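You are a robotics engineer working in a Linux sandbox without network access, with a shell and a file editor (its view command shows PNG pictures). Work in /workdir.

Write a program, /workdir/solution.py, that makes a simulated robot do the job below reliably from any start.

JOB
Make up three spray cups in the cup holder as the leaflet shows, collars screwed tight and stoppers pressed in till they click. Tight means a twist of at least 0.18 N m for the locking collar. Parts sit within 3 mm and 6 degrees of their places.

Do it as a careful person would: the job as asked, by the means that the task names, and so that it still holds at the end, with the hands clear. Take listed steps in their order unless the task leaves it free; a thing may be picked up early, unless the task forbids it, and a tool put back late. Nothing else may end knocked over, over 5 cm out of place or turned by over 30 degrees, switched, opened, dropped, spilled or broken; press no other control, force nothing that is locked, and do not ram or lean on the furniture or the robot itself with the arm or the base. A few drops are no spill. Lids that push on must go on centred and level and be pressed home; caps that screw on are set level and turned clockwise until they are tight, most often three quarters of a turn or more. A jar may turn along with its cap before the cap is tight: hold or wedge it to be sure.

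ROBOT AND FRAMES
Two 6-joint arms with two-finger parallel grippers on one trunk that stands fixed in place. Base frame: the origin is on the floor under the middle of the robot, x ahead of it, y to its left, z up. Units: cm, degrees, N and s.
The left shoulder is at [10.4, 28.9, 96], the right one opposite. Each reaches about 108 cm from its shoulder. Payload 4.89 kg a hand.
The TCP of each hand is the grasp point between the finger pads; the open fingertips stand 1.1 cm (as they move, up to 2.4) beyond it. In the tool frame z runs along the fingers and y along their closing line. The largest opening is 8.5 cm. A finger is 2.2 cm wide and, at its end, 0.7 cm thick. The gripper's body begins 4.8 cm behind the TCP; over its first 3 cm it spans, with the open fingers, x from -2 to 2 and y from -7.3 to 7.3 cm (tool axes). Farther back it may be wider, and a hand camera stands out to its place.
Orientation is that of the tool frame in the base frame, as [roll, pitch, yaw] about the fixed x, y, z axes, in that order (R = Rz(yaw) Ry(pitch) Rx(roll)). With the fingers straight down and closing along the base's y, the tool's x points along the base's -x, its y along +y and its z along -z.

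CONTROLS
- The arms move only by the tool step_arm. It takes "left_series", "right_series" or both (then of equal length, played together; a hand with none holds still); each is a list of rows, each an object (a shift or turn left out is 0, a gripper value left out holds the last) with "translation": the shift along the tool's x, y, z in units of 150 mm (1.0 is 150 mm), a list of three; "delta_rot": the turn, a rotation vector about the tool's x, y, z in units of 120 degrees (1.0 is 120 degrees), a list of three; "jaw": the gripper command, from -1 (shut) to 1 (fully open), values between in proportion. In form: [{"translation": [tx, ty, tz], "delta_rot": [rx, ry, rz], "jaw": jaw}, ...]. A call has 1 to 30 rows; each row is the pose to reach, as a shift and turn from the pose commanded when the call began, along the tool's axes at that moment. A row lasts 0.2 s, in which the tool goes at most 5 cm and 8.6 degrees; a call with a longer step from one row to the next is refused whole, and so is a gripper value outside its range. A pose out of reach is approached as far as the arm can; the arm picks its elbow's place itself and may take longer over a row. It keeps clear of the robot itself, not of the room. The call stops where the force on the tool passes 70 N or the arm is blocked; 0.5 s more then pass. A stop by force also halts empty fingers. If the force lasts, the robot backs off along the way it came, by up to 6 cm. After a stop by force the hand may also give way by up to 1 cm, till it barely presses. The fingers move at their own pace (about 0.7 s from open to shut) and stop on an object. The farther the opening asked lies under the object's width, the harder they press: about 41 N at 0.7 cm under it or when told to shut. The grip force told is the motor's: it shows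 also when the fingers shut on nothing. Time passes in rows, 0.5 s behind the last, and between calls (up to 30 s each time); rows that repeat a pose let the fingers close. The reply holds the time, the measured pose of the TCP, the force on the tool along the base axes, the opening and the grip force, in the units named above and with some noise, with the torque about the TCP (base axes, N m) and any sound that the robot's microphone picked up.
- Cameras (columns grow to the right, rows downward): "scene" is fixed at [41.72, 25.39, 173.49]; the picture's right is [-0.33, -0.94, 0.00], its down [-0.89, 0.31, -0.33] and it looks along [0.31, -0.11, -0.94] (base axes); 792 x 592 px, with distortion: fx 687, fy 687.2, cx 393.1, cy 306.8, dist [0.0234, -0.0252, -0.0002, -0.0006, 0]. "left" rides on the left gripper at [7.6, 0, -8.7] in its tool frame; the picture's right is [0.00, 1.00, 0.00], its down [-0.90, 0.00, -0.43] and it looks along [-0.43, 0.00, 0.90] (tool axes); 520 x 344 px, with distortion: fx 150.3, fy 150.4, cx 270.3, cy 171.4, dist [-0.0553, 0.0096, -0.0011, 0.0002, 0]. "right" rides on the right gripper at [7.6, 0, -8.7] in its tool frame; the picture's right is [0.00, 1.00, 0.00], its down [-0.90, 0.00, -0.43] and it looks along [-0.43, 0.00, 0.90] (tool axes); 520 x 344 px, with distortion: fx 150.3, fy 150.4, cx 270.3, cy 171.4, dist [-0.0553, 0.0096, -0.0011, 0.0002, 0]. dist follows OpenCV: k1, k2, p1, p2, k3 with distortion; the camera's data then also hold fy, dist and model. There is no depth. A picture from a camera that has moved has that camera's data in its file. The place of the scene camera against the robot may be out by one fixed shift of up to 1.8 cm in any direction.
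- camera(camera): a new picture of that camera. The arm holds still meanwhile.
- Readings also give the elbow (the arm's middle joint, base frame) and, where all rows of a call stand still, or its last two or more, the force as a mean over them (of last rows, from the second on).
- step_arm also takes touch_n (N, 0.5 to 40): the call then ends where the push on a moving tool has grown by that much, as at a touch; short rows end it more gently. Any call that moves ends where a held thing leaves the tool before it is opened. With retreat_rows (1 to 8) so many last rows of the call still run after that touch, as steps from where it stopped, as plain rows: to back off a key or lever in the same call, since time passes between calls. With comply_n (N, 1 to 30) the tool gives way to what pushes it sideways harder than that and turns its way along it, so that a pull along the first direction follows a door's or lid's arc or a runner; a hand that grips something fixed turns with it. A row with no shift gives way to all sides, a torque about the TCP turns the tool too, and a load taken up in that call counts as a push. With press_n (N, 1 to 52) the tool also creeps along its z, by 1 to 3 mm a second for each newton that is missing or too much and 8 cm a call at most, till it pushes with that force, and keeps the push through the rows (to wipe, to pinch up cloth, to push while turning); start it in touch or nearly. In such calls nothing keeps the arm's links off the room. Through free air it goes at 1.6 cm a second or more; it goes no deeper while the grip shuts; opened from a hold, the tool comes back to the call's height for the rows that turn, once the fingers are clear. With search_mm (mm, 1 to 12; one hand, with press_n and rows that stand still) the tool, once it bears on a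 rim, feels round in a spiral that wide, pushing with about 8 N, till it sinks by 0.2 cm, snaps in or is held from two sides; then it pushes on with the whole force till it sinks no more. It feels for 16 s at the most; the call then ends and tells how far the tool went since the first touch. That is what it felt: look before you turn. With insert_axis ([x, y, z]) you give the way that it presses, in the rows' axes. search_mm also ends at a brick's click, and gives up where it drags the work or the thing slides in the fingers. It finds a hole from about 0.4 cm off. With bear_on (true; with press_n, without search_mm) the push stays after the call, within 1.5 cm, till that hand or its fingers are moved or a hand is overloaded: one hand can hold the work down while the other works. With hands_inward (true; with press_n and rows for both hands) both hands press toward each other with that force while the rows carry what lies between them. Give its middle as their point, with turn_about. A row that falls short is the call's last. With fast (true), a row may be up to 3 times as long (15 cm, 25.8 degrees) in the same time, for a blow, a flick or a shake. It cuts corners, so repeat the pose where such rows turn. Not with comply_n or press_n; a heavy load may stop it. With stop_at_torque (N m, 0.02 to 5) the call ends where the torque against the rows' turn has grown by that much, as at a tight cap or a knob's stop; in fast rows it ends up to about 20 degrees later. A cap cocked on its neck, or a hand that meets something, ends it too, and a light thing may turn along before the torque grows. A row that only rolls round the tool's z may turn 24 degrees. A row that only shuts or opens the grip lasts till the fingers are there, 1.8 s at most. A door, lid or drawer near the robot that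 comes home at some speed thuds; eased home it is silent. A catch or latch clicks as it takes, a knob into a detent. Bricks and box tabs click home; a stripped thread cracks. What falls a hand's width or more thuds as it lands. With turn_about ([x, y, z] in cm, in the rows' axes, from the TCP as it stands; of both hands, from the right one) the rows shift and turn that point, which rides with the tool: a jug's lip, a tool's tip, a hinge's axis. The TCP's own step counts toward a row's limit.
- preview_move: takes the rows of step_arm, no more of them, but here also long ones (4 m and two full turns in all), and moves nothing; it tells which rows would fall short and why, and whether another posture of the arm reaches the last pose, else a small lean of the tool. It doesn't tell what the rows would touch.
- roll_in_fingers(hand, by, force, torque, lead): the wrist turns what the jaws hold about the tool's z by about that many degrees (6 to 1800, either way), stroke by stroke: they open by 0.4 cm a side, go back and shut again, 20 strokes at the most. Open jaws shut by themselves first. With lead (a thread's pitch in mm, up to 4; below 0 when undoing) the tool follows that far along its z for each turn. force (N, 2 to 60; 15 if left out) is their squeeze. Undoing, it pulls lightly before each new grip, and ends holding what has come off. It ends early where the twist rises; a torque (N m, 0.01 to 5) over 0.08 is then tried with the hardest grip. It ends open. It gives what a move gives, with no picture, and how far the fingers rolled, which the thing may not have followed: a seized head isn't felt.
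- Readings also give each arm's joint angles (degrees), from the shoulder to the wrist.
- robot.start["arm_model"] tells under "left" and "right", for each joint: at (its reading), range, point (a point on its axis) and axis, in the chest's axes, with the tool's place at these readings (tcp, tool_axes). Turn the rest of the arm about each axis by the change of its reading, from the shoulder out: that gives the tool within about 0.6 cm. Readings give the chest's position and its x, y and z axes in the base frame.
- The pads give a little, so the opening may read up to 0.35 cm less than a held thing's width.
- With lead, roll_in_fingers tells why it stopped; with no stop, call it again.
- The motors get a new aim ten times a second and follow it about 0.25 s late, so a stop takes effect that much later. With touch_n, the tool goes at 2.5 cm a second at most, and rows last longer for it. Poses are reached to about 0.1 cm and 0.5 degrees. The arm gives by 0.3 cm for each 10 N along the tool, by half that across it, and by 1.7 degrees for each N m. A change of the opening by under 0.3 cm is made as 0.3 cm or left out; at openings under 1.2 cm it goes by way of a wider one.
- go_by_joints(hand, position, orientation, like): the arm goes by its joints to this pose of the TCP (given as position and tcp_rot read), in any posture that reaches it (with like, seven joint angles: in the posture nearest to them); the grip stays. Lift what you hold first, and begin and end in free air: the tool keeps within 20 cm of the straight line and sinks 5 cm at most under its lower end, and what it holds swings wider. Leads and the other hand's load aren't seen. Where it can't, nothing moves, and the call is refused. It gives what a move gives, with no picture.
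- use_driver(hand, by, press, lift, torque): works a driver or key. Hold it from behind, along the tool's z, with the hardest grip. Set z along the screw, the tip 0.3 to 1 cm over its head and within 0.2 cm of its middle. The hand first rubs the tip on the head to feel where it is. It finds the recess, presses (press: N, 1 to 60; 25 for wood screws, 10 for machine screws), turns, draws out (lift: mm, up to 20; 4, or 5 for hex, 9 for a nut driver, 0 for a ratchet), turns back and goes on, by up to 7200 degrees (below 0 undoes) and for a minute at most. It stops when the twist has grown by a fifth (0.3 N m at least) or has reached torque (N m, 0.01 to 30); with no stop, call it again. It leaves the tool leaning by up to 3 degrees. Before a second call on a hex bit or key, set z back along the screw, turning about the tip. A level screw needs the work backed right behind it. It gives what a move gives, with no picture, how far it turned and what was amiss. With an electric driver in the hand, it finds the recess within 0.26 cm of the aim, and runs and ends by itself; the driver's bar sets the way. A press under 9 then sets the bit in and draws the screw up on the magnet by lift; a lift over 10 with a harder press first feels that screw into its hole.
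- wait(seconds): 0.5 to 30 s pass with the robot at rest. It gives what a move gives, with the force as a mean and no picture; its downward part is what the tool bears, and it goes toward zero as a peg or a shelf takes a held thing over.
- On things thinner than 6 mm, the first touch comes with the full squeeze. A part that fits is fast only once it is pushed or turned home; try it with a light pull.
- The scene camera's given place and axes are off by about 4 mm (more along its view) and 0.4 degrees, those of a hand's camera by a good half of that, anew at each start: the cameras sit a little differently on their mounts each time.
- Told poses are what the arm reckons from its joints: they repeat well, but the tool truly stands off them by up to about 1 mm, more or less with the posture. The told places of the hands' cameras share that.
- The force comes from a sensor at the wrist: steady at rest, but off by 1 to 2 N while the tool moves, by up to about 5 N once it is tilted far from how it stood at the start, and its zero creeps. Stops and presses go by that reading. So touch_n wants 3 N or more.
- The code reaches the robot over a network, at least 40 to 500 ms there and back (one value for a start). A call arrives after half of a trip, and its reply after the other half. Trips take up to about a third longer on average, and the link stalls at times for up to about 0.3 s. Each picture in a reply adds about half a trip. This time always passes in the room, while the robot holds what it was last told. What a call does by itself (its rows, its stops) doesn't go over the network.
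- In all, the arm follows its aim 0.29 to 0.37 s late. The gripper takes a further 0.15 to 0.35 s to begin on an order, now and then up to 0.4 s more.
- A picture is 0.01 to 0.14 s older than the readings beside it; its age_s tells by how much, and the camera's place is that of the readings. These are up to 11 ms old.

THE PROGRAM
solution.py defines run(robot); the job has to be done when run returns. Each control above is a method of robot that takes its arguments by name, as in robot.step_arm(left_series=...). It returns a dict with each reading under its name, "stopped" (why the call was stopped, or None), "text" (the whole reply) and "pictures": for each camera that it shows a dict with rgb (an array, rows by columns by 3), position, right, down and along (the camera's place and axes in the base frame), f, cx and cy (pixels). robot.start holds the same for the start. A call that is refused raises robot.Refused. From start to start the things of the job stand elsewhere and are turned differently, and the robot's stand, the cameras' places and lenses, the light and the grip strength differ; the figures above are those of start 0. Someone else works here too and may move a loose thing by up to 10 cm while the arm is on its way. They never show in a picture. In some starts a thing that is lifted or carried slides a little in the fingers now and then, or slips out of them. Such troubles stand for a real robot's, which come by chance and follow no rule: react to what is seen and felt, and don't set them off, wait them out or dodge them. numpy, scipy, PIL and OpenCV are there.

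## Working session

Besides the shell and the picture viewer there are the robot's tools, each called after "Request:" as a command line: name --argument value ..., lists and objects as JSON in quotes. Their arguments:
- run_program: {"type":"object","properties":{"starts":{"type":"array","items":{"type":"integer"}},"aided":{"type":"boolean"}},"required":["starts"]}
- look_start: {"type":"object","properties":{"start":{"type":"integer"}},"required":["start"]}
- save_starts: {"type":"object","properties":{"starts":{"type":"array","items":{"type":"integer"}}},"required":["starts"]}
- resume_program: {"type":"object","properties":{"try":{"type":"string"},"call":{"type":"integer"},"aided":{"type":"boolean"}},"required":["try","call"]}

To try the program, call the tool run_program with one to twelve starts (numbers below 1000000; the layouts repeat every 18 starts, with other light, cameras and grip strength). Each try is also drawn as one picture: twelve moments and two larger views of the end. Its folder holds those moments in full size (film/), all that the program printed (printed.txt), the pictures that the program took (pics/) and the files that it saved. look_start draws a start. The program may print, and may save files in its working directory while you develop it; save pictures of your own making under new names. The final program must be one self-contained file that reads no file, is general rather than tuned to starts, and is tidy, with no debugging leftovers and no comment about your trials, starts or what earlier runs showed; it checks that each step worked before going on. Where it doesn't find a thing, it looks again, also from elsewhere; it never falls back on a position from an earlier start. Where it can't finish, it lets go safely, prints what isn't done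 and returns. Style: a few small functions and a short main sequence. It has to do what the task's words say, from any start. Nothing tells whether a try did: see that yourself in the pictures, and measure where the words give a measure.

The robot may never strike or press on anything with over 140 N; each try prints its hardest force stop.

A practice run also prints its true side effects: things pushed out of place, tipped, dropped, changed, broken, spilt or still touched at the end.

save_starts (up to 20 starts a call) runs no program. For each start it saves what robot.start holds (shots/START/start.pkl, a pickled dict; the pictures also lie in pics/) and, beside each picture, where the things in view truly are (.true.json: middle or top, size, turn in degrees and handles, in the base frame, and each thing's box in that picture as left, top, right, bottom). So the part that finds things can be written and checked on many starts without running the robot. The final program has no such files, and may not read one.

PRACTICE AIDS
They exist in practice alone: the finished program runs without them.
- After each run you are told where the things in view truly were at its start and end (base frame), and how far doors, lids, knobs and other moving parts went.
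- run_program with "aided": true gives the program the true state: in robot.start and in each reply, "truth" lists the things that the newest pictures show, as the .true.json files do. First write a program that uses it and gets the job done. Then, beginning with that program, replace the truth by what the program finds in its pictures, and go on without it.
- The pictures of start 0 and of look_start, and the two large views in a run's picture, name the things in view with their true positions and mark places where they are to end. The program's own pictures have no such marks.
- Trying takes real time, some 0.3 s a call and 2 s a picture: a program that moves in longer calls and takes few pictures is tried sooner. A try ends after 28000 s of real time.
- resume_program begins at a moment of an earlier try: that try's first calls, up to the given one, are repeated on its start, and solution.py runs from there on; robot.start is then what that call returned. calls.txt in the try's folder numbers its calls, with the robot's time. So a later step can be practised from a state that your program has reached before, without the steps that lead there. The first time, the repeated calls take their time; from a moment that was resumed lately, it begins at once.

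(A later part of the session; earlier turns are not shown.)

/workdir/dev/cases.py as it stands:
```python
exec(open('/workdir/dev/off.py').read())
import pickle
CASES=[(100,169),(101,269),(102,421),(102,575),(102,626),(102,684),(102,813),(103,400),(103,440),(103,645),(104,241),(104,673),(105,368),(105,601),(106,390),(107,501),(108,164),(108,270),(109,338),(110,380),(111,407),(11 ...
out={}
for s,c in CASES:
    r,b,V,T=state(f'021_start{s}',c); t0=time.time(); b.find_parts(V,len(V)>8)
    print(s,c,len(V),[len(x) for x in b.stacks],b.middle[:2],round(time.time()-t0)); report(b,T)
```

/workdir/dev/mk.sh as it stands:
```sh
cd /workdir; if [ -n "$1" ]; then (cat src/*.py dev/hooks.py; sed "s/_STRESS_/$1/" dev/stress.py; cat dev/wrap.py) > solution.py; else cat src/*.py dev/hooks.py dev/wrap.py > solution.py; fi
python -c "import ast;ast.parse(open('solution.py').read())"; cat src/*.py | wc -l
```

```bash
cd /workdir && timeout 570 python dev/cases.py 2>&1 | cut -c1-150; grep -E 'stopper' runs/022_start118/log.txt runs/022_start121/log.txt | grep -E 'PLAN|PRINT' | cut -c1-200;  grep '^#' runs/022_start118/log.txt | grep -A22 'c556' | cut -c1-150 | head -30
```

```text
100 169 18 [1, 1, 0] [77.95 -0.99] 11
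    low cup [ 8.7 11.6 76.3] 87 0.41 | outer cup [-0.1 -0.   0. ] 87
101 269 8 [2, 2, 1] [72.93 -1.07] 17
    low liner [-7.  10.  76.8] 94 0.45 | cup liner [-0.  -0.1  0.1] 94
102 421 8 [2, 3, 3] [82.95  4.01] 8
    BAD stopper [  5.4 -28.6  76.5] 180 0.51 | spout stopper [ 0.1 -0.   0.1] 0
102 575 18 [3, 3, 3] [82.95  4.01] 9
    low collar [-8.7  4.1 74.9] 180 0.4 | locking collar [0.1 0.  0.1] 180
    MISSED locking collar [-7.3  2.6 76. ] 26
102 626 18 [3, 3, 3] [82.95  4.01] 10
    BAD collar [-8.1  4.9 74.8] 0 0.32 | locking collar [ 0.1  0.  -0. ] 180
    MISSED locking collar [-7.7  3.3 76.1] 28
102 684 18 [3, 3, 3] [82.95  4.01] 9
    low collar [-8.1  4.9 74.9] 180 0.33 | locking collar [0.  0.1 0.1] 180
    MISSED locking collar [-7.5  2.8 75.9] 25
102 813 18 [3, 3, 3] [82.95  4.01] 9
    low collar [-8.1  4.9 74.9] 180 0.33 | locking collar [0.  0.1 0.1] 180
    MISSED locking collar [-7.5  2.8 75.9] 25
103 400 8 [2, 2, 3] [67.9  -1.03] 8
103 440 8 [2, 3, 3] [67.9  -1.03] 7
103 645 8 [3, 3, 4] [67.9  -1.03] 7
104 241 8 [2, 2, 1] [77.92 -0.98] 9
    low liner [ 0.4 16.5 77.3] 85 0.39 | cup liner [-0.1 -0.2  0.1] 83
104 673 8 [4, 4, 5] [77.92 -0.98] 6
    BAD stopper [-0.  -0.1 86.1] 180 0.42 | spout stopper [0.1 0.1 0.4] 0
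105 368 8 [2, 3, 3] [72.86 -1.01] 8
105 601 8 [3, 3, 4] [72.86 -1.01] 8
    BAD stopper [  7.6 -37.   75.8] 99 0.66 | spout stopper [ 0.1 -0.1 -0.3] 99
106 390 18 [2, 2, 1] [77.91  3.89] 8
    MISSED cup liner [ 1.1  8.8 83.9] 35
107 501 8 [3, 4, 4] [82.95  3.96] 6
    low stopper [  5.  -28.8  76.5] 0 0.4 | spout stopper [-0.1 -0.1  0.1] 0
108 164 18 [1, 0, 0] [82.88  9.01] 12
    MISSED outer cup [-2.3  1.2 81. ] 0
108 270 8 [1, 0, 0] [82.88  9.01] 13
    BAD stopper [  5.4 -28.5  76.5] 180 0.58 | spout stopper [0.  0.  0.1] 0
109 338 8 [2, 2, 1] [72.9  9. ] 9
110 380 8 [3, 3, 3] [67.93  3.93] 7
111 407 8 [3, 3, 3] [67.86  3.96] 7
    BAD stopper [  5.4 -28.5  76.7] 180 0.56 | spout stopper [-0.1 -0.1  0.3] 0
    BAD stopper [  5.4 -19.7  76.7] 180 0.6 | spout stopper [-0.1 -0.   0.3] 0
111 479 8 [3, 3, 3] [67.86  3.96] 7
    BAD stopper [  5.4 -28.5  76.6] 180 0.6 | spout stopper [-0.1 -0.   0.2] 0
runs/022_start118/log.txt:# t1011 c438 PLAN stopper [ 83.43 -20.86  76.4 ] 0 right lean 15 h 1.55 tw 0 cost 1.5 | tilt 15 roll -6 -> [78.1   7.57 85.69] tilt 15 roll -4 
runs/022_start118/log.txt:# t1072 c463 PLAN stopper [ 83.62 -43.23  75.29] 180 right lean 140 h 1.6 tw 0 cost 8.0 | tilt 40 roll 59 -> [66.99 -1.05 74.86] tilt 41 roll -77 STAGE
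runs/022_start118/log.txt:# t1134 c489 PLAN stopper [66.92 -0.77 74.85] 99 left lean 45 h 1.55 tw 0 cost 5.1 | tilt 54 roll -100 -> [77.99 -1.06 85.69] tilt 45 roll -2 
runs/022_start118/log.txt:# t1201 c516 PLAN stopper [ 82.21 -28.    76.12] 99 right lean 99 h 0.5 tw 0 cost 8.1 | tilt 0 roll 17 -> [66.99 -9.05 74.86] tilt 0 roll -73 STAGE
runs/022_start118/log.txt:# t1258 c539 PLAN stopper [67.12 -9.28 74.85] 99 right lean 45 h 1.55 tw 0 cost 4.8 | tilt 54 roll -47 -> [78.06 -9.98 85.69] tilt 45 roll 4 
runs/022_start118/log.txt:# t1344 c588 PRINT stopper 1: the stopper does not go in
runs/022_start118/log.txt:# t1424 c628 PLAN stopper [67.39 -9.3  74.82] 99 right lean 45 h 1.55 tw 0 cost 4.8 | tilt 54 roll -53 -> [78.02 -9.92 85.69] tilt 45 roll 4 
runs/022_start121/log.txt:# t1456 c689 PLAN stopper [ 73.52 -29.44  76.3 ] 0 right lean 0 h 1.45 tw 0 cost 0.0 | tilt 0 roll -4 -> [68.17  7.78 85.69] tilt 0 roll -1 
runs/022_start121/log.txt:# t1518 c716 PLAN stopper [ 73.5  -20.62  76.35] 0 right lean 0 h 1.45 tw 180 cost 0.0 | tilt 0 roll -5 -> [68.1  -1.05 85.69] tilt 0 roll 3 
runs/022_start121/log.txt:# t1559 c738 PLAN stopper [ 77.97 -32.62  74.83] 99 right lean 99 h 1.24 tw 90 cost 9.3 | tilt 0 roll 14 -> [56.98 -9.01 74.86] tilt 0 roll 20 STAGE
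runs/022_start121/log.txt:# t1611 c761 PLAN stopper [57.   -8.95 74.85] 99 right lean 45 h 1.55 tw 0 cost 4.9 | tilt 54 roll -37 -> [68.09 -9.74 85.69] tilt 45 roll -3 
runs/022_start121/log.txt:# t1688 c810 PRINT stopper 1: the stopper does not go in
runs/022_start121/log.txt:# t1762 c848 PLAN stopper [57.21 -9.05 74.96] 99 left lean 45 h 1.55 tw 0 cost 5.1 | tilt 54 roll -125 -> [68.03 -9.9  85.69] tilt 45 roll -10 
```

```bash
cd /workdir && grep '^#' runs/022_start118/log.txt | awk '/c539 PLAN/{p=1} p' | head -26 | cut -c1-150; grep -E '^(54[4-9]|55[0-9]) ' runs/022_start118/log.txt | cut -c1-200;  grep '^#' runs/022_start121/log.txt | awk '/c761 PLAN/{p=1} p' | head -22 | cut -c1-150; for f in runs/02[012]*/log.txt; do grep '^#' $f | awk -v f=$f '/PLAN stopper/{l=$0; n=0} /PLAN/&&!/stopper/{l=""} l!=""&&/load err/&&n==0{n=1; split(l,a,"lean"); if (l!~/STAGE/ && a[2]+0>=30) print substr(f,6,12), a[2]+0, $0}'; done | cut -c1-100
```

```text
# t1258 c539 PLAN stopper [67.12 -9.28 74.85] 99 right lean 45 h 1.55 tw 0 cost 4.8 | tilt 54 roll -47 -> [78.06 -9.98 85.69] tilt 45 roll 4 
# t1279 c546 approach True 0.88 err [ 0.03 -0.1   0.04] tilt 99/99
# t1288 c550 picked 0.04 27.6
# t1296 c554 load err [-0.09  0.13 -0.08] tilt 0/6
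# t1299 c555 lowered short 0.76 F [-0.6  1.   3. ] BLOCKED
# t1302 c558 load err [-0.08  0.11 -0.07] tilt 0/6
# t1305 c559 lowered short 0.77 F [-1.   0.8  2.3] BLOCKED
# t1307 c562 load err [-0.11  0.12 -0.02] tilt 0/7
# t1310 c563 lowered short 0.73 F [-1.1  0.3  2.4] BLOCKED
# t1313 c566 load err [-0.16  0.12 -0.04] tilt 0/6
# t1315 c567 lowered short 0.78 F [-0.7  0.8  2.3] BLOCKED
# t1318 c570 load err [-0.09  0.08 -0.02] tilt 0/6
# t1321 c571 lowered short 0.74 F [0.  1.1 2.5] BLOCKED
# t1323 c574 load err [-0.13  0.07  0.  ] tilt 0/6
# t1326 c575 lowered short 0.73 F [-0.4  0.9  2.6] BLOCKED
# t1328 c578 load err [-0.16  0.08 -0.11] tilt 0/6
# t1331 c579 lowered short 0.76 F [-0.4  0.8  2.7] BLOCKED
# t1334 c582 load err [-0.13  0.07 -0.06] tilt 0/6
# t1337 c583 lowered short 0.79 F [-0.6  0.6  2.2] BLOCKED
# t1340 c586 load err [-0.12  0.05 -0.12] tilt 1/6
# t1342 c587 lowered short 0.72 F [-0.7  0.6  2.8] BLOCKED
# t1344 c588 PRINT stopper 1: the stopper does not go in
# t1357 c593 load err [-0.17 -0.03  0.02] tilt 99/98
# t1362 c594 lowered short -0.08 F [ 0.3 -1.1  2.6] 
# t1414 c625 FOUND cup:0 liner:0 lid:0 collar:0 stopper:1 sock 3 minmatch 0.7
# t1424 c628 sight right 0 4 [0.04 0.  ] 0.35 err [ 0.12 -0.12  0.3 ] tilt 0/0
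544 t1276.2 r1984 R 10  [66.7, -2.92, 85.49] [-179.5, -53.9, -85.8] F [0.9, -0.8, -0.3] M [0.03, 0.07, -0.07] o 3.92 0.0
545 t1279.4 r1987 R 2 {'touch_n': 15} [66.59, -2.99, 79.38] [179.5, -53.9, -85.6] F [0.5, -1.2, 0.0] M [0.1, 0.04, -0.01] o 3.92 0.1
546 camera right shot 92
547 t1281.8 r1990 R 1  [66.67, -3.78, 78.87] [179.8, -54.5, -85.0] F [1.0, -0.7, -0.5] M [0.0, 0.1, -0.09] o 2.31 0.0
548 t1284.6 r1993 R 10 {'touch_n': 6} [66.97, -6.95, 76.55] [-179.9, -54.0, -85.2] F [1.1, -0.4, 0.0] M [0.04, 0.1, -0.1] o 2.31 0.0
549 t1286.8 r1995 R 4  [66.97, -6.95, 76.56] [-179.9, -54.0, -85.2] F [1.3, -0.5, -0.1] M [0.04, 0.12, -0.13] o 1.41 28.1
550 t1288.3 r1997 R 3  [66.97, -6.97, 78.48] [-179.9, -54.0, -85.2] F [0.8, -0.9, -0.8] M [-0.01, 0.05, -0.07] o 1.41 27.6
551 t1289.9 r2000 R 3  [66.93, -7.02, 88.53] [-179.9, -54.0, -85.2] F [1.0, -1.5, -0.5] M [0.09, 0.09, -0.08] o 1.41 27.7
552 t1294.6 r2007 R 19  [76.1, -10.36, 89.83] [-180.0, 45.3, -169.7] F [-0.7, 0.5, 1.5] M [-0.08, 0.08, -0.08] o 1.41 28.2
553 t1295.6 r2008 R 1  [76.09, -10.35, 89.8] [179.8, 44.7, -170.3] F [-0.5, 1.2, 1.6] M [-0.14, 0.1, -0.16] o 1.41 27.3
554 camera right shot 93
555 t1299.2 r2015 R 16 {'touch_n': 4} [76.15, -10.4, 88.52] [179.8, 45.0, -170.3] F [-0.6, 1.0, 3.0] M [-0.14, 0.12, -0.13] o 1.41 27.3 stopped in row 12 (right hand): the force on the tool changed by
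556 t1300.7 r2018 R 3  [76.19, -10.36, 89.2] [179.8, 45.0, -170.4] F [-0.2, 0.9, 1.3] M [-0.12, 0.1, -0.12] o 1.41 28.3
557 t1301.8 r2019 R 1  [76.29, -10.28, 89.2] [179.8, 44.9, -170.3] F [-0.7, 1.0, 1.4] M [-0.12, 0.06, -0.12] o 1.41 28.1
558 camera right shot 94
559 t1304.6 r2025 R 12 {'touch_n': 4} [76.29, -10.36, 88.51] [-179.9, 45.7, -169.6] F [-1.0, 0.8, 2.3] M [-0.1, 0.08, -0.1] o 1.41 27.7 stopped in row 8 (right hand): the force on the tool changed by 
# t1611 c761 PLAN stopper [57.   -8.95 74.85] 99 right lean 45 h 1.55 tw 0 cost 4.9 | tilt 54 roll -37 -> [68.09 -9.74 85.69] tilt 45 roll -3 
# t1632 c768 approach True 0.73 err [ 0.13 -0.04  0.12] tilt 99/99
# t1640 c772 picked 0.03 24.7
# t1647 c776 load err [-0.19  0.14  0.13] tilt 0/9
# t1650 c777 lowered short 0.93 F [-1.9  0.4  0.5] BLOCKED
# t1652 c780 load err [-0.19  0.15  0.16] tilt 0/9
# t1654 c781 lowered short 0.95 F [-2.1 -0.1 -0.1] BLOCKED
# t1657 c784 load err [-0.16  0.15  0.09] tilt 0/9
# t1659 c785 lowered short 0.87 F [-2.2  0.3  0.1] BLOCKED
# t1662 c788 load err [-0.14  0.14  0.09] tilt 0/9
# t1664 c789 lowered short 0.93 F [-2.   0.3  0.4] BLOCKED
# t1666 c792 load err [-0.18  0.22  0.1 ] tilt 0/9
# t1668 c793 lowered short 0.91 F [-2.   0.4 -0.4] BLOCKED
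# t1671 c796 load err [-0.11  0.18  0.17] tilt 0/9
# t1673 c797 lowered short 0.85 F [-2.   0.   0.6] BLOCKED
# t1676 c800 load err [-0.16  0.22  0.09] tilt 0/8
# t1678 c801 lowered short 0.94 F [-1.8 -0.2  0.8] BLOCKED
# t1680 c804 load err [-0.16  0.14  0.08] tilt 0/8
# t1682 c805 lowered short 0.97 F [-2.1 -0.7  1.1] BLOCKED
# t1685 c808 load err [-0.2   0.17  0.11] tilt 0/9
# t1687 c809 lowered short 0.92 F [-1.7  0.1  0.3] BLOCKED
# t1688 c810 PRINT stopper 1: the stopper does not go in
020_start51/ 45 # t830 c481 load err [ 0.05 -0.13  0.06] tilt 0/3
020_start53/ 45 # t961 c487 load err [-0.12  0.09  0.09] tilt 0/4
020_start56/ 45 # t912 c492 load err [-0.18 -0.07  0.17] tilt 0/3
020_start58/ 45 # t989 c540 load err [-0.07 -0.06 -0.05] tilt 0/5
020_start58/ 45 # t1038 c566 load err [-0.16 -0.16  0.04] tilt 0/6
020_start59/ 45 # t911 c459 load err [-0.06 -0.02  0.  ] tilt 0/2
020_start59/ 45 # t1010 c508 load err [-0.01 -0.01  0.02] tilt 0/2
020_start61/ 45 # t1223 c641 load err [ 0.01 -0.07 -0.09] tilt 0/1
020_start61/ 45 # t1321 c691 load err [-0.06  0.13  0.13] tilt 0/3
020_start61/ 45 # t1414 c739 load err [-0.05  0.05  0.06] tilt 0/4
020_start62/ 45 # t1096 c534 load err [-0.1  -0.05 -0.15] tilt 0/2
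020_start66/ 45 # t1153 c592 load err [-0.03  0.09  0.17] tilt 0/3
020_start67/ 45 # t1162 c565 load err [-0.08 -0.03  0.24] tilt 0/3
021_start101 45 # t1313 c661 load err [-0.21  0.03 -0.06] tilt 0/4
021_start101 45 # t1396 c708 load err [-0.03 -0.19 -0.04] tilt 0/4
021_start104 45 # t1179 c650 load err [-0.28  0.06 -0.01] tilt 0/1
021_start104 45 # t1295 c710 load err [-0.03  0.08 -0.02] tilt 0/4
021_start104 45 # t1467 c802 load err [-0.18  0.06  0.  ] tilt 0/2
022_start100 45 # t1202 c540 load err [-0.13  0.08 -0.05] tilt 0/2
022_start100 45 # t1319 c589 load err [-0.1   0.04 -0.01] tilt 0/5
022_start112 45 # t1205 c530 load err [-0.18 -0.01  0.03] tilt 0/4
022_start112 45 # t1309 c576 load err [-0.04 -0.03  0.13] tilt 0/2
022_start113 45 # t1216 c492 load err [ 0.01  0.04 -0.09] tilt 0/1
022_start113 45 # t1350 c541 load err [-0.02 -0.04  0.06] tilt 0/1
022_start114 45 # t1214 c521 load err [-0.11 -0.02 -0.11] tilt 0/2
022_start114 45 # t1333 c573 load err [-0.06  0.07 -0.12] tilt 0/0
022_start114 45 # t1444 c621 load err [-0.09 -0.08  0.08] tilt 0/2
022_start115 45 # t1434 c581 load err [-0.04  0.    0.04] tilt 0/2
022_start115 45 # t1555 c632 load err [-0.1   0.01  0.07] tilt 0/4
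022_start115 45 # t1686 c681 load err [-0.12 -0.14 -0.14] tilt 0/1
022_start116 45 # t1491 c607 load err [-0.08 -0.13  0.05] tilt 0/4
022_start118 45 # t1177 c506 load err [-0.02 -0.11  0.04] tilt 0/2
022_start118 45 # t1296 c554 load err [-0.09  0.13 -0.08] tilt 0/6
022_start118 45 # t1462 c644 load err [-0.24 -0.1  -0.07] tilt 0/4
022_start120 45 # t1426 c588 load err [-0.12 -0.11 -0.05] tilt 0/4
022_start121 45 # t1647 c776 load err [-0.19  0.14  0.13] tilt 0/9
022_start121 45 # t1795 c864 load err [0.03 0.06 0.06] tilt 0/3
022_start122 45 # t1200 c537 load err [-0.02 -0.07  0.03] tilt 0/3
022_start122 45 # t1336 c613 load err [-0.14  0.03  0.01] tilt 0/0
```

```bash
cd /workdir && sh dev/mk.sh
```

```text
1220
```

Request:
run_program --starts '[119,270,272,266,7,265,234,22,230,251]' --aided true

```text
start 119: the program ran to its end; ended at 1739 s after 807 calls; force stops 0; side effects: none; picture: runs/027_start119/film.png
truly, at the start (base frame, cm): outer cup middle [60.8, 38.9, 78.8], turned -154.0 degrees; cup liner middle [68.7, 36.7, 78.6], turned 162.0 degrees; strainer lid middle [62.7, -20.7, 77.0], turned -90.0 degrees; outer cup middle [65.4, 22.9, 78.8], turned -64.0 degrees; cup liner middle [76.9, 26.1, 78.6], turned 73.0 degrees; strainer lid middle [62.7, -29.5, 77.0], turned -90.0 degrees; outer cup middle [64.0, 12.7, 77.6], turned 89.0 degrees; cup liner middle [82.1, 20.3, 76.1], turned 98.0 degrees; strainer lid middle [62.7, -38.3, 77.0], turned -90.0 degrees; locking collar middle [72.2, -19.4, 76.0], turned -4.0 degrees; spout stopper middle [78.3, -20.7, 76.4], turned -90.0 degrees; locking collar middle [71.3, -29.5, 76.0], turned -90.0 degrees; spout stopper middle [77.0, -31.5, 76.1], turned -163.0 degrees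; locking collar middle [70.8, -39.4, 76.0], turned 1.0 degrees; spout stopper middle [76.6, -39.7, 76.1], turned -175.0 degrees; lid board middle [69.9, -29.5, 75.0], turned -90.0 degrees
truly, at the end (base frame, cm): outer cup middle [73.0, -1.0, 78.6], turned 13.0 degrees; cup liner middle [73.0, -1.0, 78.9], turned -6.0 degrees; strainer lid middle [73.0, -1.1, 83.4], turned 157.0 degrees; outer cup middle [73.0, 7.7, 78.6], turned 124.0 degrees; cup liner middle [73.0, -9.8, 78.9], turned -95.0 degrees; strainer lid middle [72.9, 7.7, 83.4], turned 171.0 degrees; outer cup middle [73.0, -9.8, 78.6], turned -42.0 degrees; cup liner middle [72.9, 7.7, 78.9], turned -145.0 degrees; strainer lid middle [73.1, -9.7, 83.4], turned 173.0 degrees; locking collar middle [73.0, -9.8, 82.2], turned -104.0 degrees; spout stopper middle [72.9, 7.7, 85.6], turned -57.0 degrees; locking collar middle [73.0, -1.0, 82.2], turned -137.0 degrees; spout stopper middle [73.1, -9.7, 85.6], turned -65.0 degrees; locking collar middle [73.0, 7.7, 82.2], turned -71.0 degrees; spout stopper middle [73.0, -1.1, 85.6], turned -71.0 degrees; cup board middle [68.9, 27.0, 74.6], turned -90.0 degrees
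liner 3: the part slipped out
collar 3: the collar does not go in
collar 3: the collar does not go in
collar 3: a part is no longer where it was

start 270: the program ran to its end; ended at 1520 s after 656 calls; force stops 0; side effects: none; picture: runs/027_start270/film.png
truly, at the start (base frame, cm): outer cup middle [74.8, 45.2, 78.8], turned -90.0 degrees; cup liner middle [83.2, 45.1, 78.6], turned -90.0 degrees; strainer lid middle [72.7, -10.7, 77.0], turned -90.0 degrees; outer cup middle [71.1, 37.5, 78.8], turned 26.0 degrees; cup liner middle [83.2, 37.0, 78.6], turned -90.0 degrees; strainer lid middle [72.7, -19.5, 77.0], turned -90.0 degrees; outer cup middle [73.5, 25.3, 78.8], turned 21.0 degrees; cup liner middle [85.8, 26.6, 78.6], turned 65.0 degrees; strainer lid middle [69.5, -28.7, 77.0], turned -21.0 degrees; locking collar middle [81.3, -10.7, 76.0], turned -90.0 degrees; spout stopper middle [88.0, -8.7, 76.1], turned 167.0 degrees; locking collar middle [81.3, -19.5, 76.0], turned -90.0 degrees; spout stopper middle [88.3, -19.5, 76.4], turned -90.0 degrees; locking collar middle [79.4, -27.9, 76.0], turned 180.0 degrees; spout stopper middle [88.3, -28.3, 76.4], turned -90.0 degrees; cup board middle [79.0, 37.1, 74.6], turned -90.0 degrees
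truly, at the end (base frame, cm): outer cup middle [83.0, 9.0, 78.6], turned 51.0 degrees; cup liner middle [82.9, 17.8, 78.9], turned 22.0 degrees; strainer lid middle [83.0, 0.1, 83.4], turned 152.0 degrees; outer cup middle [83.0, 17.7, 78.6], turned -113.0 degrees; cup liner middle [83.0, 8.9, 78.9], turned 50.0 degrees; strainer lid middle [83.0, 8.9, 83.4], turned 158.0 degrees; outer cup middle [83.0, 0.1, 78.6], turned -117.0 degrees; cup liner middle [83.0, 0.1, 78.9], turned -104.0 degrees; strainer lid middle [83.0, 17.7, 83.4], turned -116.0 degrees; locking collar middle [83.0, 0.1, 82.2], turned 170.0 degrees; spout stopper middle [83.0, 0.1, 85.6], turned -148.0 degrees; locking collar middle [83.0, 9.0, 82.2], turned 146.0 degrees; spout stopper middle [83.0, 17.7, 85.6], turned -58.0 degrees; locking collar middle [83.0, 17.7, 82.2], turned 84.0 degrees; spout stopper middle [83.0, 8.9, 85.6], turned -56.0 degrees; cup board middle [79.0, 37.1, 74.6], turned -90.0 degrees
collar 3: the collar does not go in

start 272: the program ran to its end; ended at 882 s after 473 calls; force stops 0; side effects: none; picture: runs/027_start272/film.png
truly, at the start (base frame, cm): outer cup middle [52.9, 41.7, 76.3], turned 92.0 degrees; cup liner middle [71.9, 42.1, 78.6], turned 91.0 degrees; strainer lid middle [57.7, -15.7, 77.0], turned -90.0 degrees; outer cup middle [61.8, 30.5, 78.8], turned -88.0 degrees; cup liner middle [72.4, 31.3, 78.6], turned -173.0 degrees; strainer lid middle [58.4, -26.3, 77.0], turned -146.0 degrees; outer cup middle [59.5, 21.7, 78.8], turned 126.0 degrees; cup liner middle [71.2, 24.5, 78.6], turned 95.0 degrees; strainer lid middle [56.3, -36.4, 77.0], turned -122.0 degrees; locking collar middle [66.3, -15.7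, 76.0], turned -90.0 degrees; spout stopper middle [73.3, -15.7, 76.4], turned -90.0 degrees; locking collar middle [66.3, -24.5, 76.0], turned -90.0 degrees; spout stopper middle [73.3, -24.5, 76.4], turned -90.0 degrees; locking collar middle [66.3, -33.3, 76.0], turned -90.0 degrees; spout stopper middle [74.2, -39.4, 74.9], turned -175.0 degrees; cup board middle [66.0, 30.7, 74.6], turned -88.0 degrees
truly, at the end (base frame, cm): outer cup middle [67.9, 12.7, 78.6], turned 126.0 degrees; cup liner middle [67.8, 3.9, 78.9], turned 36.0 degrees; strainer lid middle [57.7, -15.7, 77.0], turned -90.0 degrees; outer cup middle [68.0, -4.9, 78.6], turned -118.0 degrees; cup liner middle [68.0, -4.8, 78.9], turned 148.0 degrees; strainer lid middle [58.4, -26.3, 77.0], turned -146.0 degrees; outer cup middle [67.8, 3.9, 78.6], turned 74.0 degrees; cup liner middle [71.2, 24.5, 78.6], turned 95.0 degrees; strainer lid middle [56.3, -36.4, 77.0], turned -122.0 degrees; locking collar middle [66.3, -15.7, 76.0], turned -90.0 degrees; spout stopper middle [73.3, -15.7, 76.4], turned -90.0 degrees; locking collar middle [66.3, -24.5, 76.0], turned -90.0 degrees; spout stopper middle [73.3, -24.5, 76.4], turned -90.0 degrees; locking collar middle [66.3, -33.3, 76.0], turned -90.0 degrees; spout stopper middle [74.2, -39.4, 74.9], turned -175.0 degrees; lid board middle [64.9, -24.5, 75.0], turned -90.0 degrees
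liner 3: no way to bring a liner to the holder
liner 3: no way to bring a liner to the holder
liner 3: no way to bring a liner to the holder
liner 3: no way to bring a liner to the holder
liner 3: no way to bring a liner to the holder
liner 3: no way to bring a liner to the holder
liner 3: no way to bring a liner to the holder
liner 3: no way to bring a liner to the holder
Not finished: liner 3 could not be put in place

start 266: the program ran to its end; ended at 1748 s after 791 calls; force stops 0; side effects: none; picture: runs/027_start266/film.png
truly, at the start (base frame, cm): outer cup middle [67.4, 37.1, 78.8], turned 104.0 degrees; cup liner middle [78.4, 37.7, 78.6], turned -60.0 degrees; strainer lid middle [68.3, -20.0, 77.0], turned -93.0 degrees; outer cup middle [66.9, 28.2, 78.8], turned 100.0 degrees; cup liner middle [78.1, 27.0, 78.6], turned -90.0 degrees; strainer lid middle [67.9, -28.8, 77.0], turned -93.0 degrees; outer cup middle [69.0, 10.5, 76.3], turned 180.0 degrees; cup liner middle [78.1, 18.9, 78.6], turned -90.0 degrees; strainer lid middle [67.1, -40.7, 77.0], turned 38.0 degrees; locking collar middle [75.4, -21.1, 76.0], turned -89.0 degrees; spout stopper middle [79.8, -22.2, 76.1], turned 142.0 degrees; locking collar middle [76.5, -29.2, 76.0], turned -93.0 degrees; spout stopper middle [82.2, -24.9, 76.1], turned 110.0 degrees; locking collar middle [76.0, -38.0, 76.0], turned -93.0 degrees; spout stopper middle [83.0, -38.3, 76.4], turned -93.0 degrees; lid board middle [75.1, -29.1, 75.0], turned -93.0 degrees
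truly, at the end (base frame, cm): outer cup middle [78.0, -1.0, 78.6], turned 28.0 degrees; cup liner middle [77.8, -9.9, 78.9], turned -106.0 degrees; strainer lid middle [68.3, -20.0, 77.0], turned -93.0 degrees; outer cup middle [77.9, -9.9, 78.6], turned 71.0 degrees; cup liner middle [77.9, -1.1, 78.9], turned -117.0 degrees; strainer lid middle [67.9, -28.8, 77.0], turned -93.0 degrees; outer cup middle [77.9, 7.9, 78.6], turned -150.0 degrees; cup liner middle [78.0, 19.0, 78.6], turned -90.0 degrees; strainer lid middle [67.1, -40.7, 77.0], turned 38.0 degrees; locking collar middle [75.4, -21.1, 76.0], turned -89.0 degrees; spout stopper middle [79.8, -22.2, 76.1], turned 142.0 degrees; locking collar middle [76.5, -29.2, 76.0], turned -93.0 degrees; spout stopper middle [82.2, -24.9, 76.1], turned 110.0 degrees; locking collar middle [76.0, -38.0, 76.0], turned -93.0 degrees; spout stopper middle [83.0, -38.3, 76.4], turned -93.0 degrees; cup board middle [73.9, 27.0, 74.6], turned -90.0 degrees
cup 1: a part is no longer where it was
liner 2: no way to bring a liner to the holder
liner 2: no way to bring a liner to the holder
liner 2: no way to bring a liner to the holder
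liner 2: no way to bring a liner to the holder
liner 2: no way to bring a liner to the holder
liner 3: no way to bring a liner to the holder
liner 3: no way to bring a liner to the holder
liner 3: no way to bring a liner to the holder
liner 3: no way to bring a liner to the holder
liner 3: no way to bring a liner to the holder
liner 3: no way to bring a liner to the holder
liner 3: no way to bring a liner to the holder
liner 3: no way to bring a liner to the holder
Not finished: liner 3 could not be put in place

start 7: the program ran to its end; ended at 1541 s after 684 calls; force stops 0; side effects: none; picture: runs/027_start7/film.png
truly, at the start (base frame, cm): outer cup middle [69.6, 35.7, 78.8], turned 75.0 degrees; cup liner middle [78.7, 43.4, 76.1], turned -17.0 degrees; strainer lid middle [62.7, -20.7, 77.0], turned -90.0 degrees; outer cup middle [64.8, 27.3, 78.8], turned -131.0 degrees; cup liner middle [75.4, 26.4, 78.6], turned -99.0 degrees; strainer lid middle [63.6, -28.3, 77.0], turned 166.0 degrees; outer cup middle [63.3, 13.6, 77.6], turned 137.0 degrees; cup liner middle [74.1, 18.4, 78.6], turned -99.0 degrees; strainer lid middle [62.7, -38.3, 77.0], turned -90.0 degrees; locking collar middle [71.3, -20.7, 76.0], turned -90.0 degrees; spout stopper middle [76.5, -23.9, 76.1], turned 128.0 degrees; locking collar middle [71.3, -29.5, 76.0], turned -90.0 degrees; spout stopper middle [78.3, -31.7, 76.1], turned 19.0 degrees; locking collar middle [71.3, -38.3, 76.0], turned -90.0 degrees; spout stopper middle [82.4, -37.2, 74.9], turned -14.0 degrees; cup board middle [71.2, 27.1, 74.6], turned -99.0 degrees
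truly, at the end (base frame, cm): outer cup middle [73.0, -1.1, 78.6], turned -118.0 degrees; cup liner middle [73.0, 7.7, 78.9], turned 51.0 degrees; strainer lid middle [72.9, -1.1, 83.4], turned 162.0 degrees; outer cup middle [73.0, 7.7, 78.6], turned 45.0 degrees; cup liner middle [73.0, -9.9, 78.9], turned 49.0 degrees; strainer lid middle [73.0, -9.9, 83.4], turned 60.0 degrees; outer cup middle [73.0, -9.9, 78.6], turned 5.0 degrees; cup liner middle [72.9, -1.1, 78.9], turned 122.0 degrees; strainer lid middle [72.9, 7.7, 83.4], turned -173.0 degrees; locking collar middle [73.0, -1.1, 82.2], turned -93.0 degrees; spout stopper middle [72.9, 7.7, 85.6], turned 70.0 degrees; locking collar middle [73.0, -9.9, 82.2], turned -149.0 degrees; spout stopper middle [72.9, -1.1, 85.6], turned 149.0 degrees; locking collar middle [73.0, 7.7, 82.2], turned -114.0 degrees; spout stopper middle [73.0, -9.9, 85.6], turned 128.0 degrees; lid board middle [69.9, -29.5, 75.0], turned -90.0 degrees

start 265: the program ran to its end; ended at 1307 s after 577 calls; force stops 0; side effects: none; picture: runs/027_start265/film.png
truly, at the start (base frame, cm): outer cup middle [59.6, 43.9, 76.3], turned 4.0 degrees; cup liner middle [72.1, 34.1, 78.6], turned 153.0 degrees; strainer lid middle [57.7, -20.7, 77.0], turned -90.0 degrees; outer cup middle [58.7, 26.9, 78.8], turned 163.0 degrees; cup liner middle [70.5, 26.8, 78.6], turned 173.0 degrees; strainer lid middle [59.5, -28.9, 77.0], turned -90.0 degrees; outer cup middle [56.5, 19.5, 78.8], turned -79.0 degrees; cup liner middle [75.6, 18.3, 77.3], turned 98.0 degrees; strainer lid middle [58.1, -40.4, 77.0], turned -160.0 degrees; locking collar middle [67.5, -19.6, 76.0], turned 16.0 degrees; spout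 stopper middle [73.3, -20.7, 76.4], turned -90.0 degrees; locking collar middle [66.3, -29.5, 76.0], turned -90.0 degrees; spout stopper middle [73.3, -29.5, 76.4], turned -90.0 degrees; locking collar middle [66.6, -41.2, 76.0], turned -62.0 degrees; spout stopper middle [77.7, -32.6, 74.9], turned -21.0 degrees; cup board middle [63.9, 27.0, 74.6], turned -90.0 degrees
truly, at the end (base frame, cm): outer cup middle [68.0, 7.9, 78.6], turned 66.0 degrees; cup liner middle [68.0, -0.9, 78.9], turned -15.0 degrees; strainer lid middle [68.0, 7.9, 83.4], turned 172.0 degrees; outer cup middle [68.0, -9.7, 78.6], turned -47.0 degrees; cup liner middle [68.0, -9.7, 78.9], turned -26.0 degrees; strainer lid middle [68.0, -0.9, 83.4], turned 168.0 degrees; outer cup middle [68.0, -0.9, 78.6], turned 100.0 degrees; cup liner middle [68.0, 7.9, 78.9], turned -34.0 degrees; strainer lid middle [68.0, -9.7, 83.4], turned 119.0 degrees; locking collar middle [68.0, -9.7, 82.2], turned -88.0 degrees; spout stopper middle [68.0, 7.9, 85.6], turned -65.0 degrees; locking collar middle [68.0, 7.9, 82.2], turned -158.0 degrees; spout stopper middle [68.0, -0.9, 85.6], turned -62.0 degrees; locking collar middle [68.0, -0.9, 82.2], turned -121.0 degrees; spout stopper middle [68.0, -9.7, 85.6], turned -16.0 degrees; cup board middle [63.9, 27.0, 74.6], turned -90.0 degrees
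cup 1: a part is no longer where it was

start 234: the program ran to its end; ended at 1288 s after 578 calls; force stops 0; side effects: none; picture: runs/027_start234/film.png
truly, at the start (base frame, cm): outer cup middle [74.8, 45.2, 78.8], turned -90.0 degrees; cup liner middle [83.2, 45.1, 78.6], turned -90.0 degrees; strainer lid middle [72.7, -10.7, 77.0], turned -90.0 degrees; outer cup middle [71.1, 37.5, 78.8], turned 26.0 degrees; cup liner middle [83.2, 37.0, 78.6], turned -90.0 degrees; strainer lid middle [72.7, -19.5, 77.0], turned -90.0 degrees; outer cup middle [73.5, 25.3, 78.8], turned 21.0 degrees; cup liner middle [85.8, 26.6, 78.6], turned 65.0 degrees; strainer lid middle [69.5, -28.7, 77.0], turned -21.0 degrees; locking collar middle [81.3, -10.7, 76.0], turned -90.0 degrees; spout stopper middle [88.0, -8.7, 76.1], turned 167.0 degrees; locking collar middle [81.3, -19.5, 76.0], turned -90.0 degrees; spout stopper middle [88.3, -19.5, 76.4], turned -90.0 degrees; locking collar middle [79.4, -27.9, 76.0], turned 180.0 degrees; spout stopper middle [88.3, -28.3, 76.4], turned -90.0 degrees; cup board middle [79.0, 37.1, 74.6], turned -90.0 degrees
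truly, at the end (base frame, cm): outer cup middle [83.0, 8.9, 78.6], turned 106.0 degrees; cup liner middle [83.0, 9.0, 78.9], turned 53.0 degrees; strainer lid middle [83.0, 0.1, 83.4], turned 146.0 degrees; outer cup middle [83.0, 17.7, 78.6], turned -117.0 degrees; cup liner middle [83.0, 17.7, 78.9], turned 147.0 degrees; strainer lid middle [83.0, 17.7, 83.4], turned 176.0 degrees; outer cup middle [83.0, 0.1, 78.6], turned -123.0 degrees; cup liner middle [82.9, 0.1, 78.9], turned -102.0 degrees; strainer lid middle [83.0, 9.0, 83.4], turned -86.0 degrees; locking collar middle [83.0, 0.1, 82.2], turned 164.0 degrees; spout stopper middle [83.0, 0.1, 85.6], turned -149.0 degrees; locking collar middle [83.0, 8.9, 82.2], turned 156.0 degrees; spout stopper middle [83.0, 9.0, 85.6], turned -57.0 degrees; locking collar middle [83.0, 17.7, 82.2], turned 74.0 degrees; spout stopper middle [83.0, 17.7, 85.6], turned -65.0 degrees; cup board middle [79.0, 37.1, 74.6], turned -90.0 degrees
lid 2: stopped in row 2 (right hand): the held thing left the tool; the commanded pose is now the measured one

start 22: the program ran to its end; ended at 1454 s after 602 calls; force stops 0; side effects: none; picture: runs/027_start22/film.png
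truly, at the start (base frame, cm): outer cup middle [69.5, 37.7, 78.8], turned -150.0 degrees; cup liner middle [82.5, 35.9, 76.1], turned -80.0 degrees; strainer lid middle [62.9, -18.8, 77.0], turned 167.0 degrees; outer cup middle [64.7, 27.0, 78.8], turned -90.0 degrees; cup liner middle [76.6, 27.5, 78.6], turned -69.0 degrees; strainer lid middle [62.7, -29.5, 77.0], turned -90.0 degrees; outer cup middle [63.4, 9.5, 76.3], turned -11.0 degrees; cup liner middle [75.4, 17.4, 78.6], turned -146.0 degrees; strainer lid middle [60.4, -43.3, 76.5], turned -76.0 degrees; locking collar middle [71.3, -20.7, 76.0], turned -90.0 degrees; spout stopper middle [78.3, -20.7, 76.4], turned -90.0 degrees; locking collar middle [72.4, -30.3, 76.0], turned 104.0 degrees; spout stopper middle [78.1, -27.0, 76.1], turned 168.0 degrees; locking collar middle [74.5, -41.7, 76.0], turned -118.0 degrees; spout stopper middle [80.8, -38.6, 76.1], turned -102.0 degrees; cup board middle [68.9, 27.0, 74.6], turned -90.0 degrees
truly, at the end (base frame, cm): outer cup middle [73.0, -9.8, 78.6], turned 46.0 degrees; cup liner middle [73.0, 7.7, 78.9], turned 63.0 degrees; strainer lid middle [73.1, -1.0, 83.4], turned 49.0 degrees; outer cup middle [73.0, -1.0, 78.6], turned 88.0 degrees; cup liner middle [73.0, -9.8, 78.9], turned 135.0 degrees; strainer lid middle [72.9, 7.7, 83.4], turned 174.0 degrees; outer cup middle [73.0, 7.7, 78.6], turned -133.0 degrees; cup liner middle [73.1, -1.1, 78.9], turned 61.0 degrees; strainer lid middle [73.0, -9.8, 83.4], turned -91.0 degrees; locking collar middle [73.0, -1.0, 82.2], turned -175.0 degrees; spout stopper middle [72.9, 7.7, 85.6], turned -70.0 degrees; locking collar middle [73.0, 7.7, 82.2], turned 21.0 degrees; spout stopper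 middle [73.0, -9.8, 85.6], turned -26.0 degrees; locking collar middle [73.0, -9.8, 82.2], turned 169.0 degrees; spout stopper middle [73.1, -1.0, 85.6], turned 16.0 degrees; cup board middle [68.9, 27.0, 74.6], turned -90.0 degrees
lid 1: the top of the stack is not as it should be

start 230: the program ran to its end; ended at 1252 s after 540 calls; force stops 0; side effects: none; picture: runs/027_start230/film.png
truly, at the start (base frame, cm): outer cup middle [67.4, 37.1, 78.8], turned 104.0 degrees; cup liner middle [78.4, 37.7, 78.6], turned -60.0 degrees; strainer lid middle [68.3, -20.0, 77.0], turned -93.0 degrees; outer cup middle [66.9, 28.2, 78.8], turned 100.0 degrees; cup liner middle [78.1, 27.0, 78.6], turned -90.0 degrees; strainer lid middle [67.9, -28.8, 77.0], turned -93.0 degrees; outer cup middle [69.0, 10.5, 76.3], turned 180.0 degrees; cup liner middle [78.1, 18.9, 78.6], turned -90.0 degrees; strainer lid middle [67.1, -40.7, 77.0], turned 38.0 degrees; locking collar middle [75.4, -21.1, 76.0], turned -89.0 degrees; spout stopper middle [79.8, -22.2, 76.1], turned 142.0 degrees; locking collar middle [76.5, -29.2, 76.0], turned -93.0 degrees; spout stopper middle [82.2, -24.9, 76.1], turned 110.0 degrees; locking collar middle [76.0, -38.0, 76.0], turned -93.0 degrees; spout stopper middle [83.0, -38.3, 76.4], turned -93.0 degrees; lid board middle [75.1, -29.1, 75.0], turned -93.0 degrees
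truly, at the end (base frame, cm): outer cup middle [78.0, -1.0, 78.6], turned -88.0 degrees; cup liner middle [77.9, -9.9, 78.9], turned 153.0 degrees; strainer lid middle [77.9, 7.7, 83.4], turned 163.0 degrees; outer cup middle [78.0, -9.9, 78.6], turned -90.0 degrees; cup liner middle [77.9, 7.7, 78.9], turned 115.0 degrees; strainer lid middle [78.0, -1.0, 83.4], turned 162.0 degrees; outer cup middle [77.9, 7.7, 78.6], turned 137.0 degrees; cup liner middle [78.0, -1.0, 78.9], turned 163.0 degrees; strainer lid middle [78.0, -9.9, 83.4], turned -62.0 degrees; locking collar middle [78.0, -1.0, 82.2], turned -103.0 degrees; spout stopper middle [78.0, -1.0, 85.6], turned -3.0 degrees; locking collar middle [78.0, -9.9, 82.2], turned -158.0 degrees; spout stopper middle [78.0, -9.9, 85.6], turned -158.0 degrees; locking collar middle [77.9, 7.7, 82.2], turned -126.0 degrees; spout stopper middle [77.9, 7.7, 85.6], turned -48.0 degrees; cup board middle [73.9, 27.0, 74.6], turned -90.0 degrees

start 251: the program ran to its end; ended at 2304 s after 1037 calls; force stops 0; side effects: none; picture: runs/027_start251/film.png
truly, at the start (base frame, cm): outer cup middle [73.3, 41.9, 78.8], turned -10.0 degrees; cup liner middle [84.6, 41.0, 78.6], turned 85.0 degrees; strainer lid middle [72.6, -15.6, 77.0], turned -92.0 degrees; outer cup middle [81.7, 31.3, 78.8], turned -173.0 degrees; cup liner middle [89.4, 32.9, 77.4], turned 162.0 degrees; strainer lid middle [71.5, -25.1, 77.0], turned -33.0 degrees; outer cup middle [72.5, 23.4, 78.8], turned 82.0 degrees; cup liner middle [72.4, 31.5, 78.6], turned -5.0 degrees; strainer lid middle [72.1, -33.1, 77.0], turned -92.0 degrees; locking collar middle [81.2, -15.8, 76.0], turned -92.0 degrees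; spout stopper middle [88.2, -16.0, 76.4], turned -92.0 degrees; locking collar middle [81.0, -24.6, 76.0], turned -92.0 degrees; spout stopper middle [88.0, -24.8, 76.4], turned -92.0 degrees; locking collar middle [80.7, -33.4, 76.0], turned -92.0 degrees; spout stopper middle [87.8, -39.8, 74.9], turned -144.0 degrees; cup board middle [78.9, 32.0, 74.6], turned -90.0 degrees
truly, at the end (base frame, cm): outer cup middle [83.0, 4.0, 78.6], turned -77.0 degrees; cup liner middle [83.1, 3.9, 78.9], turned 32.0 degrees; strainer lid middle [83.1, 3.8, 83.4], turned -81.0 degrees; outer cup middle [82.9, -4.7, 78.6], turned 153.0 degrees; cup liner middle [82.9, 12.7, 78.9], turned -13.0 degrees; strainer lid middle [83.0, -4.8, 83.4], turned -5.0 degrees; outer cup middle [82.9, 12.7, 78.6], turned 9.0 degrees; cup liner middle [83.0, -4.8, 78.9], turned -42.0 degrees; strainer lid middle [82.9, 12.7, 83.4], turned 178.0 degrees; locking collar middle [81.4, -16.0, 76.0], turned -93.0 degrees; spout stopper middle [88.2, -16.0, 76.4], turned -92.0 degrees; locking collar middle [86.5, -29.2, 76.0], turned -83.0 degrees; spout stopper middle [88.0, -24.8, 76.4], turned -92.0 degrees; locking collar middle [82.9, 12.7, 82.2], turned 152.0 degrees; spout stopper middle [87.8, -39.8, 74.9], turned -144.0 degrees; cup board middle [78.9, 32.0, 74.6], turned -90.0 degrees
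liner 2: a part is no longer where it was
lid 3: a part is no longer where it was
collar 2: a part is no longer where it was
collar 2: the collar does not go in
collar 2: the collar does not go in
collar 2: the collar does not go in
collar 2: the collar does not go in
collar 2: the collar does not go in
collar 2: the collar does not go in
collar 2: the collar does not go in
Not finished: collar 2 could not be put in place
```

```bash
cd /workdir; for s in 272 266; do echo == $s; grep '^#' runs/027_start$s/log.txt | grep 'FOUND\|UNSEEN\|GHOST' | head -9 | cut -c1-150; done; for s in 251 119 270; do echo == $s; grep '^#' runs/027_start$s/log.txt | grep -B26 -m1 'does not go in' | cut -c1-170 | grep -v 'lowered' | head -9;  grep '^#' runs/027_start$s/log.txt | grep -B26 -m1 'does not go in' | grep lowered | tail -9 | awk '{printf "%s ", $6}'; echo; done; grep '^#' runs/027_start251/log.txt | grep 'sight\|approach' | tail -22 | cut -c1-120
```

```text
== 272
# t66 c48 FOUND cup:3 liner:2 lid:3 collar:1 stopper:3 sock 2 minmatch 0.53
# t348 c187 FOUND cup:0 liner:0 lid:3 collar:1 stopper:3 sock 1 minmatch 0.47
# t379 c209 FOUND cup:0 liner:0 lid:3 collar:1 stopper:3 sock 7 minmatch 0.59
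# t379 c209 UNSEEN cup liner [ 3.28 20.49 78.6 ] 0
# t379 c209 UNSEEN locking collar [ -1.62 -28.51  76.  ] 0
# t379 c209 UNSEEN locking collar [ -1.62 -37.31  76.  ] 0
# t427 c231 FOUND cup:0 liner:0 lid:3 collar:1 stopper:3 sock 1 minmatch 0.5
# t461 c253 FOUND cup:0 liner:0 lid:3 collar:2 stopper:3 sock 5 minmatch 0.47
# t461 c253 UNSEEN cup liner [ 3.28 20.49 78.6 ] 0
== 266
# t71 c48 FOUND cup:3 liner:2 lid:3 collar:3 stopper:3 sock 4 minmatch 0.46
# t182 c85 FOUND cup:3 liner:2 lid:3 collar:3 stopper:3 sock 3 minmatch 0.48
# t225 c107 FOUND cup:3 liner:1 lid:3 collar:3 stopper:3 sock 3 minmatch 0.54
# t225 c107 UNSEEN cup liner [ 0.22 28.04 78.6 ] 0
# t225 c107 UNSEEN cup liner [ 0.22 19.94 78.6 ] 0
# t536 c234 FOUND cup:0 liner:1 lid:3 collar:3 stopper:3 sock 6 minmatch 0.49
# t572 c256 FOUND cup:0 liner:0 lid:3 collar:3 stopper:3 sock 4 minmatch 0.68
# t572 c256 UNSEEN cup liner [ 0.22 28.04 78.6 ] 0
# t572 c256 UNSEEN cup liner [ 0.12 20.04 78.6 ] 0
== 251
# t977 c391 sight right 1 3 [ 0.26 -0.18] 0.41 err [ 0.26 -0.13 -0.  ] tilt 0/0
# t977 c391 PLAN collar [ 81.06 -24.67  75.98] 0 right lean 15 h 0.55 tw 0 cost 2.0 | tilt 15 roll -40 -> [83.26  3.77 82.5 ] tilt 15 roll -40 
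# t994 c396 PRINT collar 2: a part is no longer where it was
# t1046 c423 FOUND cup:0 liner:0 lid:0 collar:2 stopper:3 sock 1 minmatch 0.53
# t1063 c426 sight right 1 3 [ 0.23 -0.17] 0.45 err [ 0.23 -0.12 -0.  ] tilt 0/0
# t1063 c426 PLAN collar [ 86.12 -29.33  75.97] 0 right lean 15 h 0.55 tw 180 cost 2.5 | tilt 15 roll 77 -> [83.23  3.78 82.5 ] tilt 15 roll 140 
# t1081 c430 approach True 0.59 err [ 0.13  0.02 -0.01] tilt 0/0
# t1091 c434 picked -0.1 20.4
# t1099 c440 load err [-0.11 -0.05 -0.05] tilt 0/0
0.83 0.87 0.85 0.85 0.77 0.85 0.46 0.83 0.86 
== 119
# t606 c279 picked 0.05 24.5
# t612 c283 load err [-0.07 -0.15  0.08] tilt 0/0
# t622 c289 sight right 0 3 [0.06 0.01] 1.15 err [ 0.   -0.15 -0.  ] tilt 0/0
# t626 c291 sight right 2 3 [0.05 0.09] 0.96 err [ 0.09 -0.17 -0.  ] tilt 0/0
# t626 c291 PLAN collar [ 70.67 -39.54  75.97] 0 right lean 0 h 0.4 tw 180 cost 0.4 | tilt 0 roll 2 -> [72.99  7.73 82.5 ] tilt 0 roll -23 
# t647 c295 approach True 0.70 err [-0.1  -0.12  0.03] tilt 0/0
# t656 c299 picked -0.09 36.0
# t664 c305 load err [-0.02 -0.12  0.09] tilt 0/0
# t674 c309 load err [-0.03 -0.09  0.01] tilt 0/0
0.78 0.86 0.89 0.85 0.88 0.87 0.87 0.9 0.9 
== 270
# t562 c249 picked -0.02 26.3
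# t566 c253 load err [ 0.1   0.   -0.01] tilt 0/0
# t581 c259 sight right 0 3 [ 0.06 -0.23] 0.66 err [ 0.15 -0.17 -0.  ] tilt 0/0
# t583 c261 sight right 2 3 [-0.03 -0.09] 0.55 err [ 0.23 -0.13 -0.  ] tilt 0/0
# t583 c261 PLAN collar [ 79.4  -27.98  75.99] 0 right lean 30 h 0.8 tw 0 cost 3.8 | tilt 30 roll -41 -> [83.03 17.57 82.5 ] tilt 30 roll -31 
# t611 c268 approach True 0.80 err [ 0.07 -0.04 -0.09] tilt 0/0
# t620 c272 picked -0.04 25.6
# t628 c278 load err [ 0.11  0.31 -0.26] tilt 0/1
# t638 c282 load err [ 0.13  0.36 -0.22] tilt 0/1
0.67 0.7 0.68 0.67 0.66 0.69 0.68 0.66 0.68 
# t728 c294 sight right 1 3 [ 0.19 -0.17] 0.39 err [ 0.19 -0.12 -0.  ] tilt 0/0
# t735 c296 sight right 0 2 [0.08 0.04] 0.57 err [ 0.08 -0.01  0.  ] tilt 0/0
# t744 c299 approach True 0.87 err [ 0.15 -0.05  0.05] tilt 0/0
# t774 c313 sight right 0 3 [ 0.26 -0.07] 0.39 err [ 0.26 -0.12 -0.  ] tilt 0/0
# t777 c315 sight right 2 3 [ 0.14 -0.17] 0.37 err [ 0.25 -0.12 -0.  ] tilt 0/0
# t802 c320 approach True 0.64 err [ 0.11 -0.04  0.09] tilt 0/0
# t872 c357 sight left 2 4 [ 0.16 -0.06] 0.47 err [ 0.06  0.06 -0.  ] tilt 0/0
# t977 c391 sight right 1 3 [ 0.26 -0.18] 0.41 err [ 0.26 -0.13 -0.  ] tilt 0/0
# t1063 c426 sight right 1 3 [ 0.23 -0.17] 0.45 err [ 0.23 -0.12 -0.  ] tilt 0/0
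# t1081 c430 approach True 0.59 err [ 0.13  0.02 -0.01] tilt 0/0
# t1247 c516 sight right 1 3 [ 0.29 -0.22] 0.4 err [ 0.19 -0.17 -0.  ] tilt 0/0
# t1266 c521 approach True 0.62 err [ 0.11 -0.05  0.07] tilt 0/0
# t1437 c608 sight right 1 3 [ 0.31 -0.23] 0.42 err [ 0.21 -0.18 -0.  ] tilt 0/0
# t1456 c613 approach True 0.59 err [ 0.09 -0.02  0.06] tilt 0/0
# t1627 c700 sight right 1 3 [ 0.28 -0.25] 0.4 err [ 0.18 -0.1  -0.  ] tilt 0/0
# t1640 c704 approach True 0.83 err [ 0.13 -0.04  0.09] tilt 0/0
# t1805 c790 sight right 1 3 [ 0.27 -0.28] 0.46 err [ 0.17 -0.13 -0.  ] tilt 0/0
# t1825 c795 approach True 0.58 err [ 0.04 -0.05  0.04] tilt 0/0
# t1992 c882 sight right 1 3 [ 0.3  -0.24] 0.41 err [ 0.2  -0.19 -0.  ] tilt 0/0
# t2013 c889 approach True 0.85 err [ 0.07 -0.03  0.01] tilt 0/0
# t2179 c975 sight right 1 3 [ 0.29 -0.25] 0.42 err [ 0.19 -0.1  -0.  ] tilt 0/0
# t2199 c980 approach True 0.60 err [ 0.11 -0.09  0.03] tilt 0/0
```

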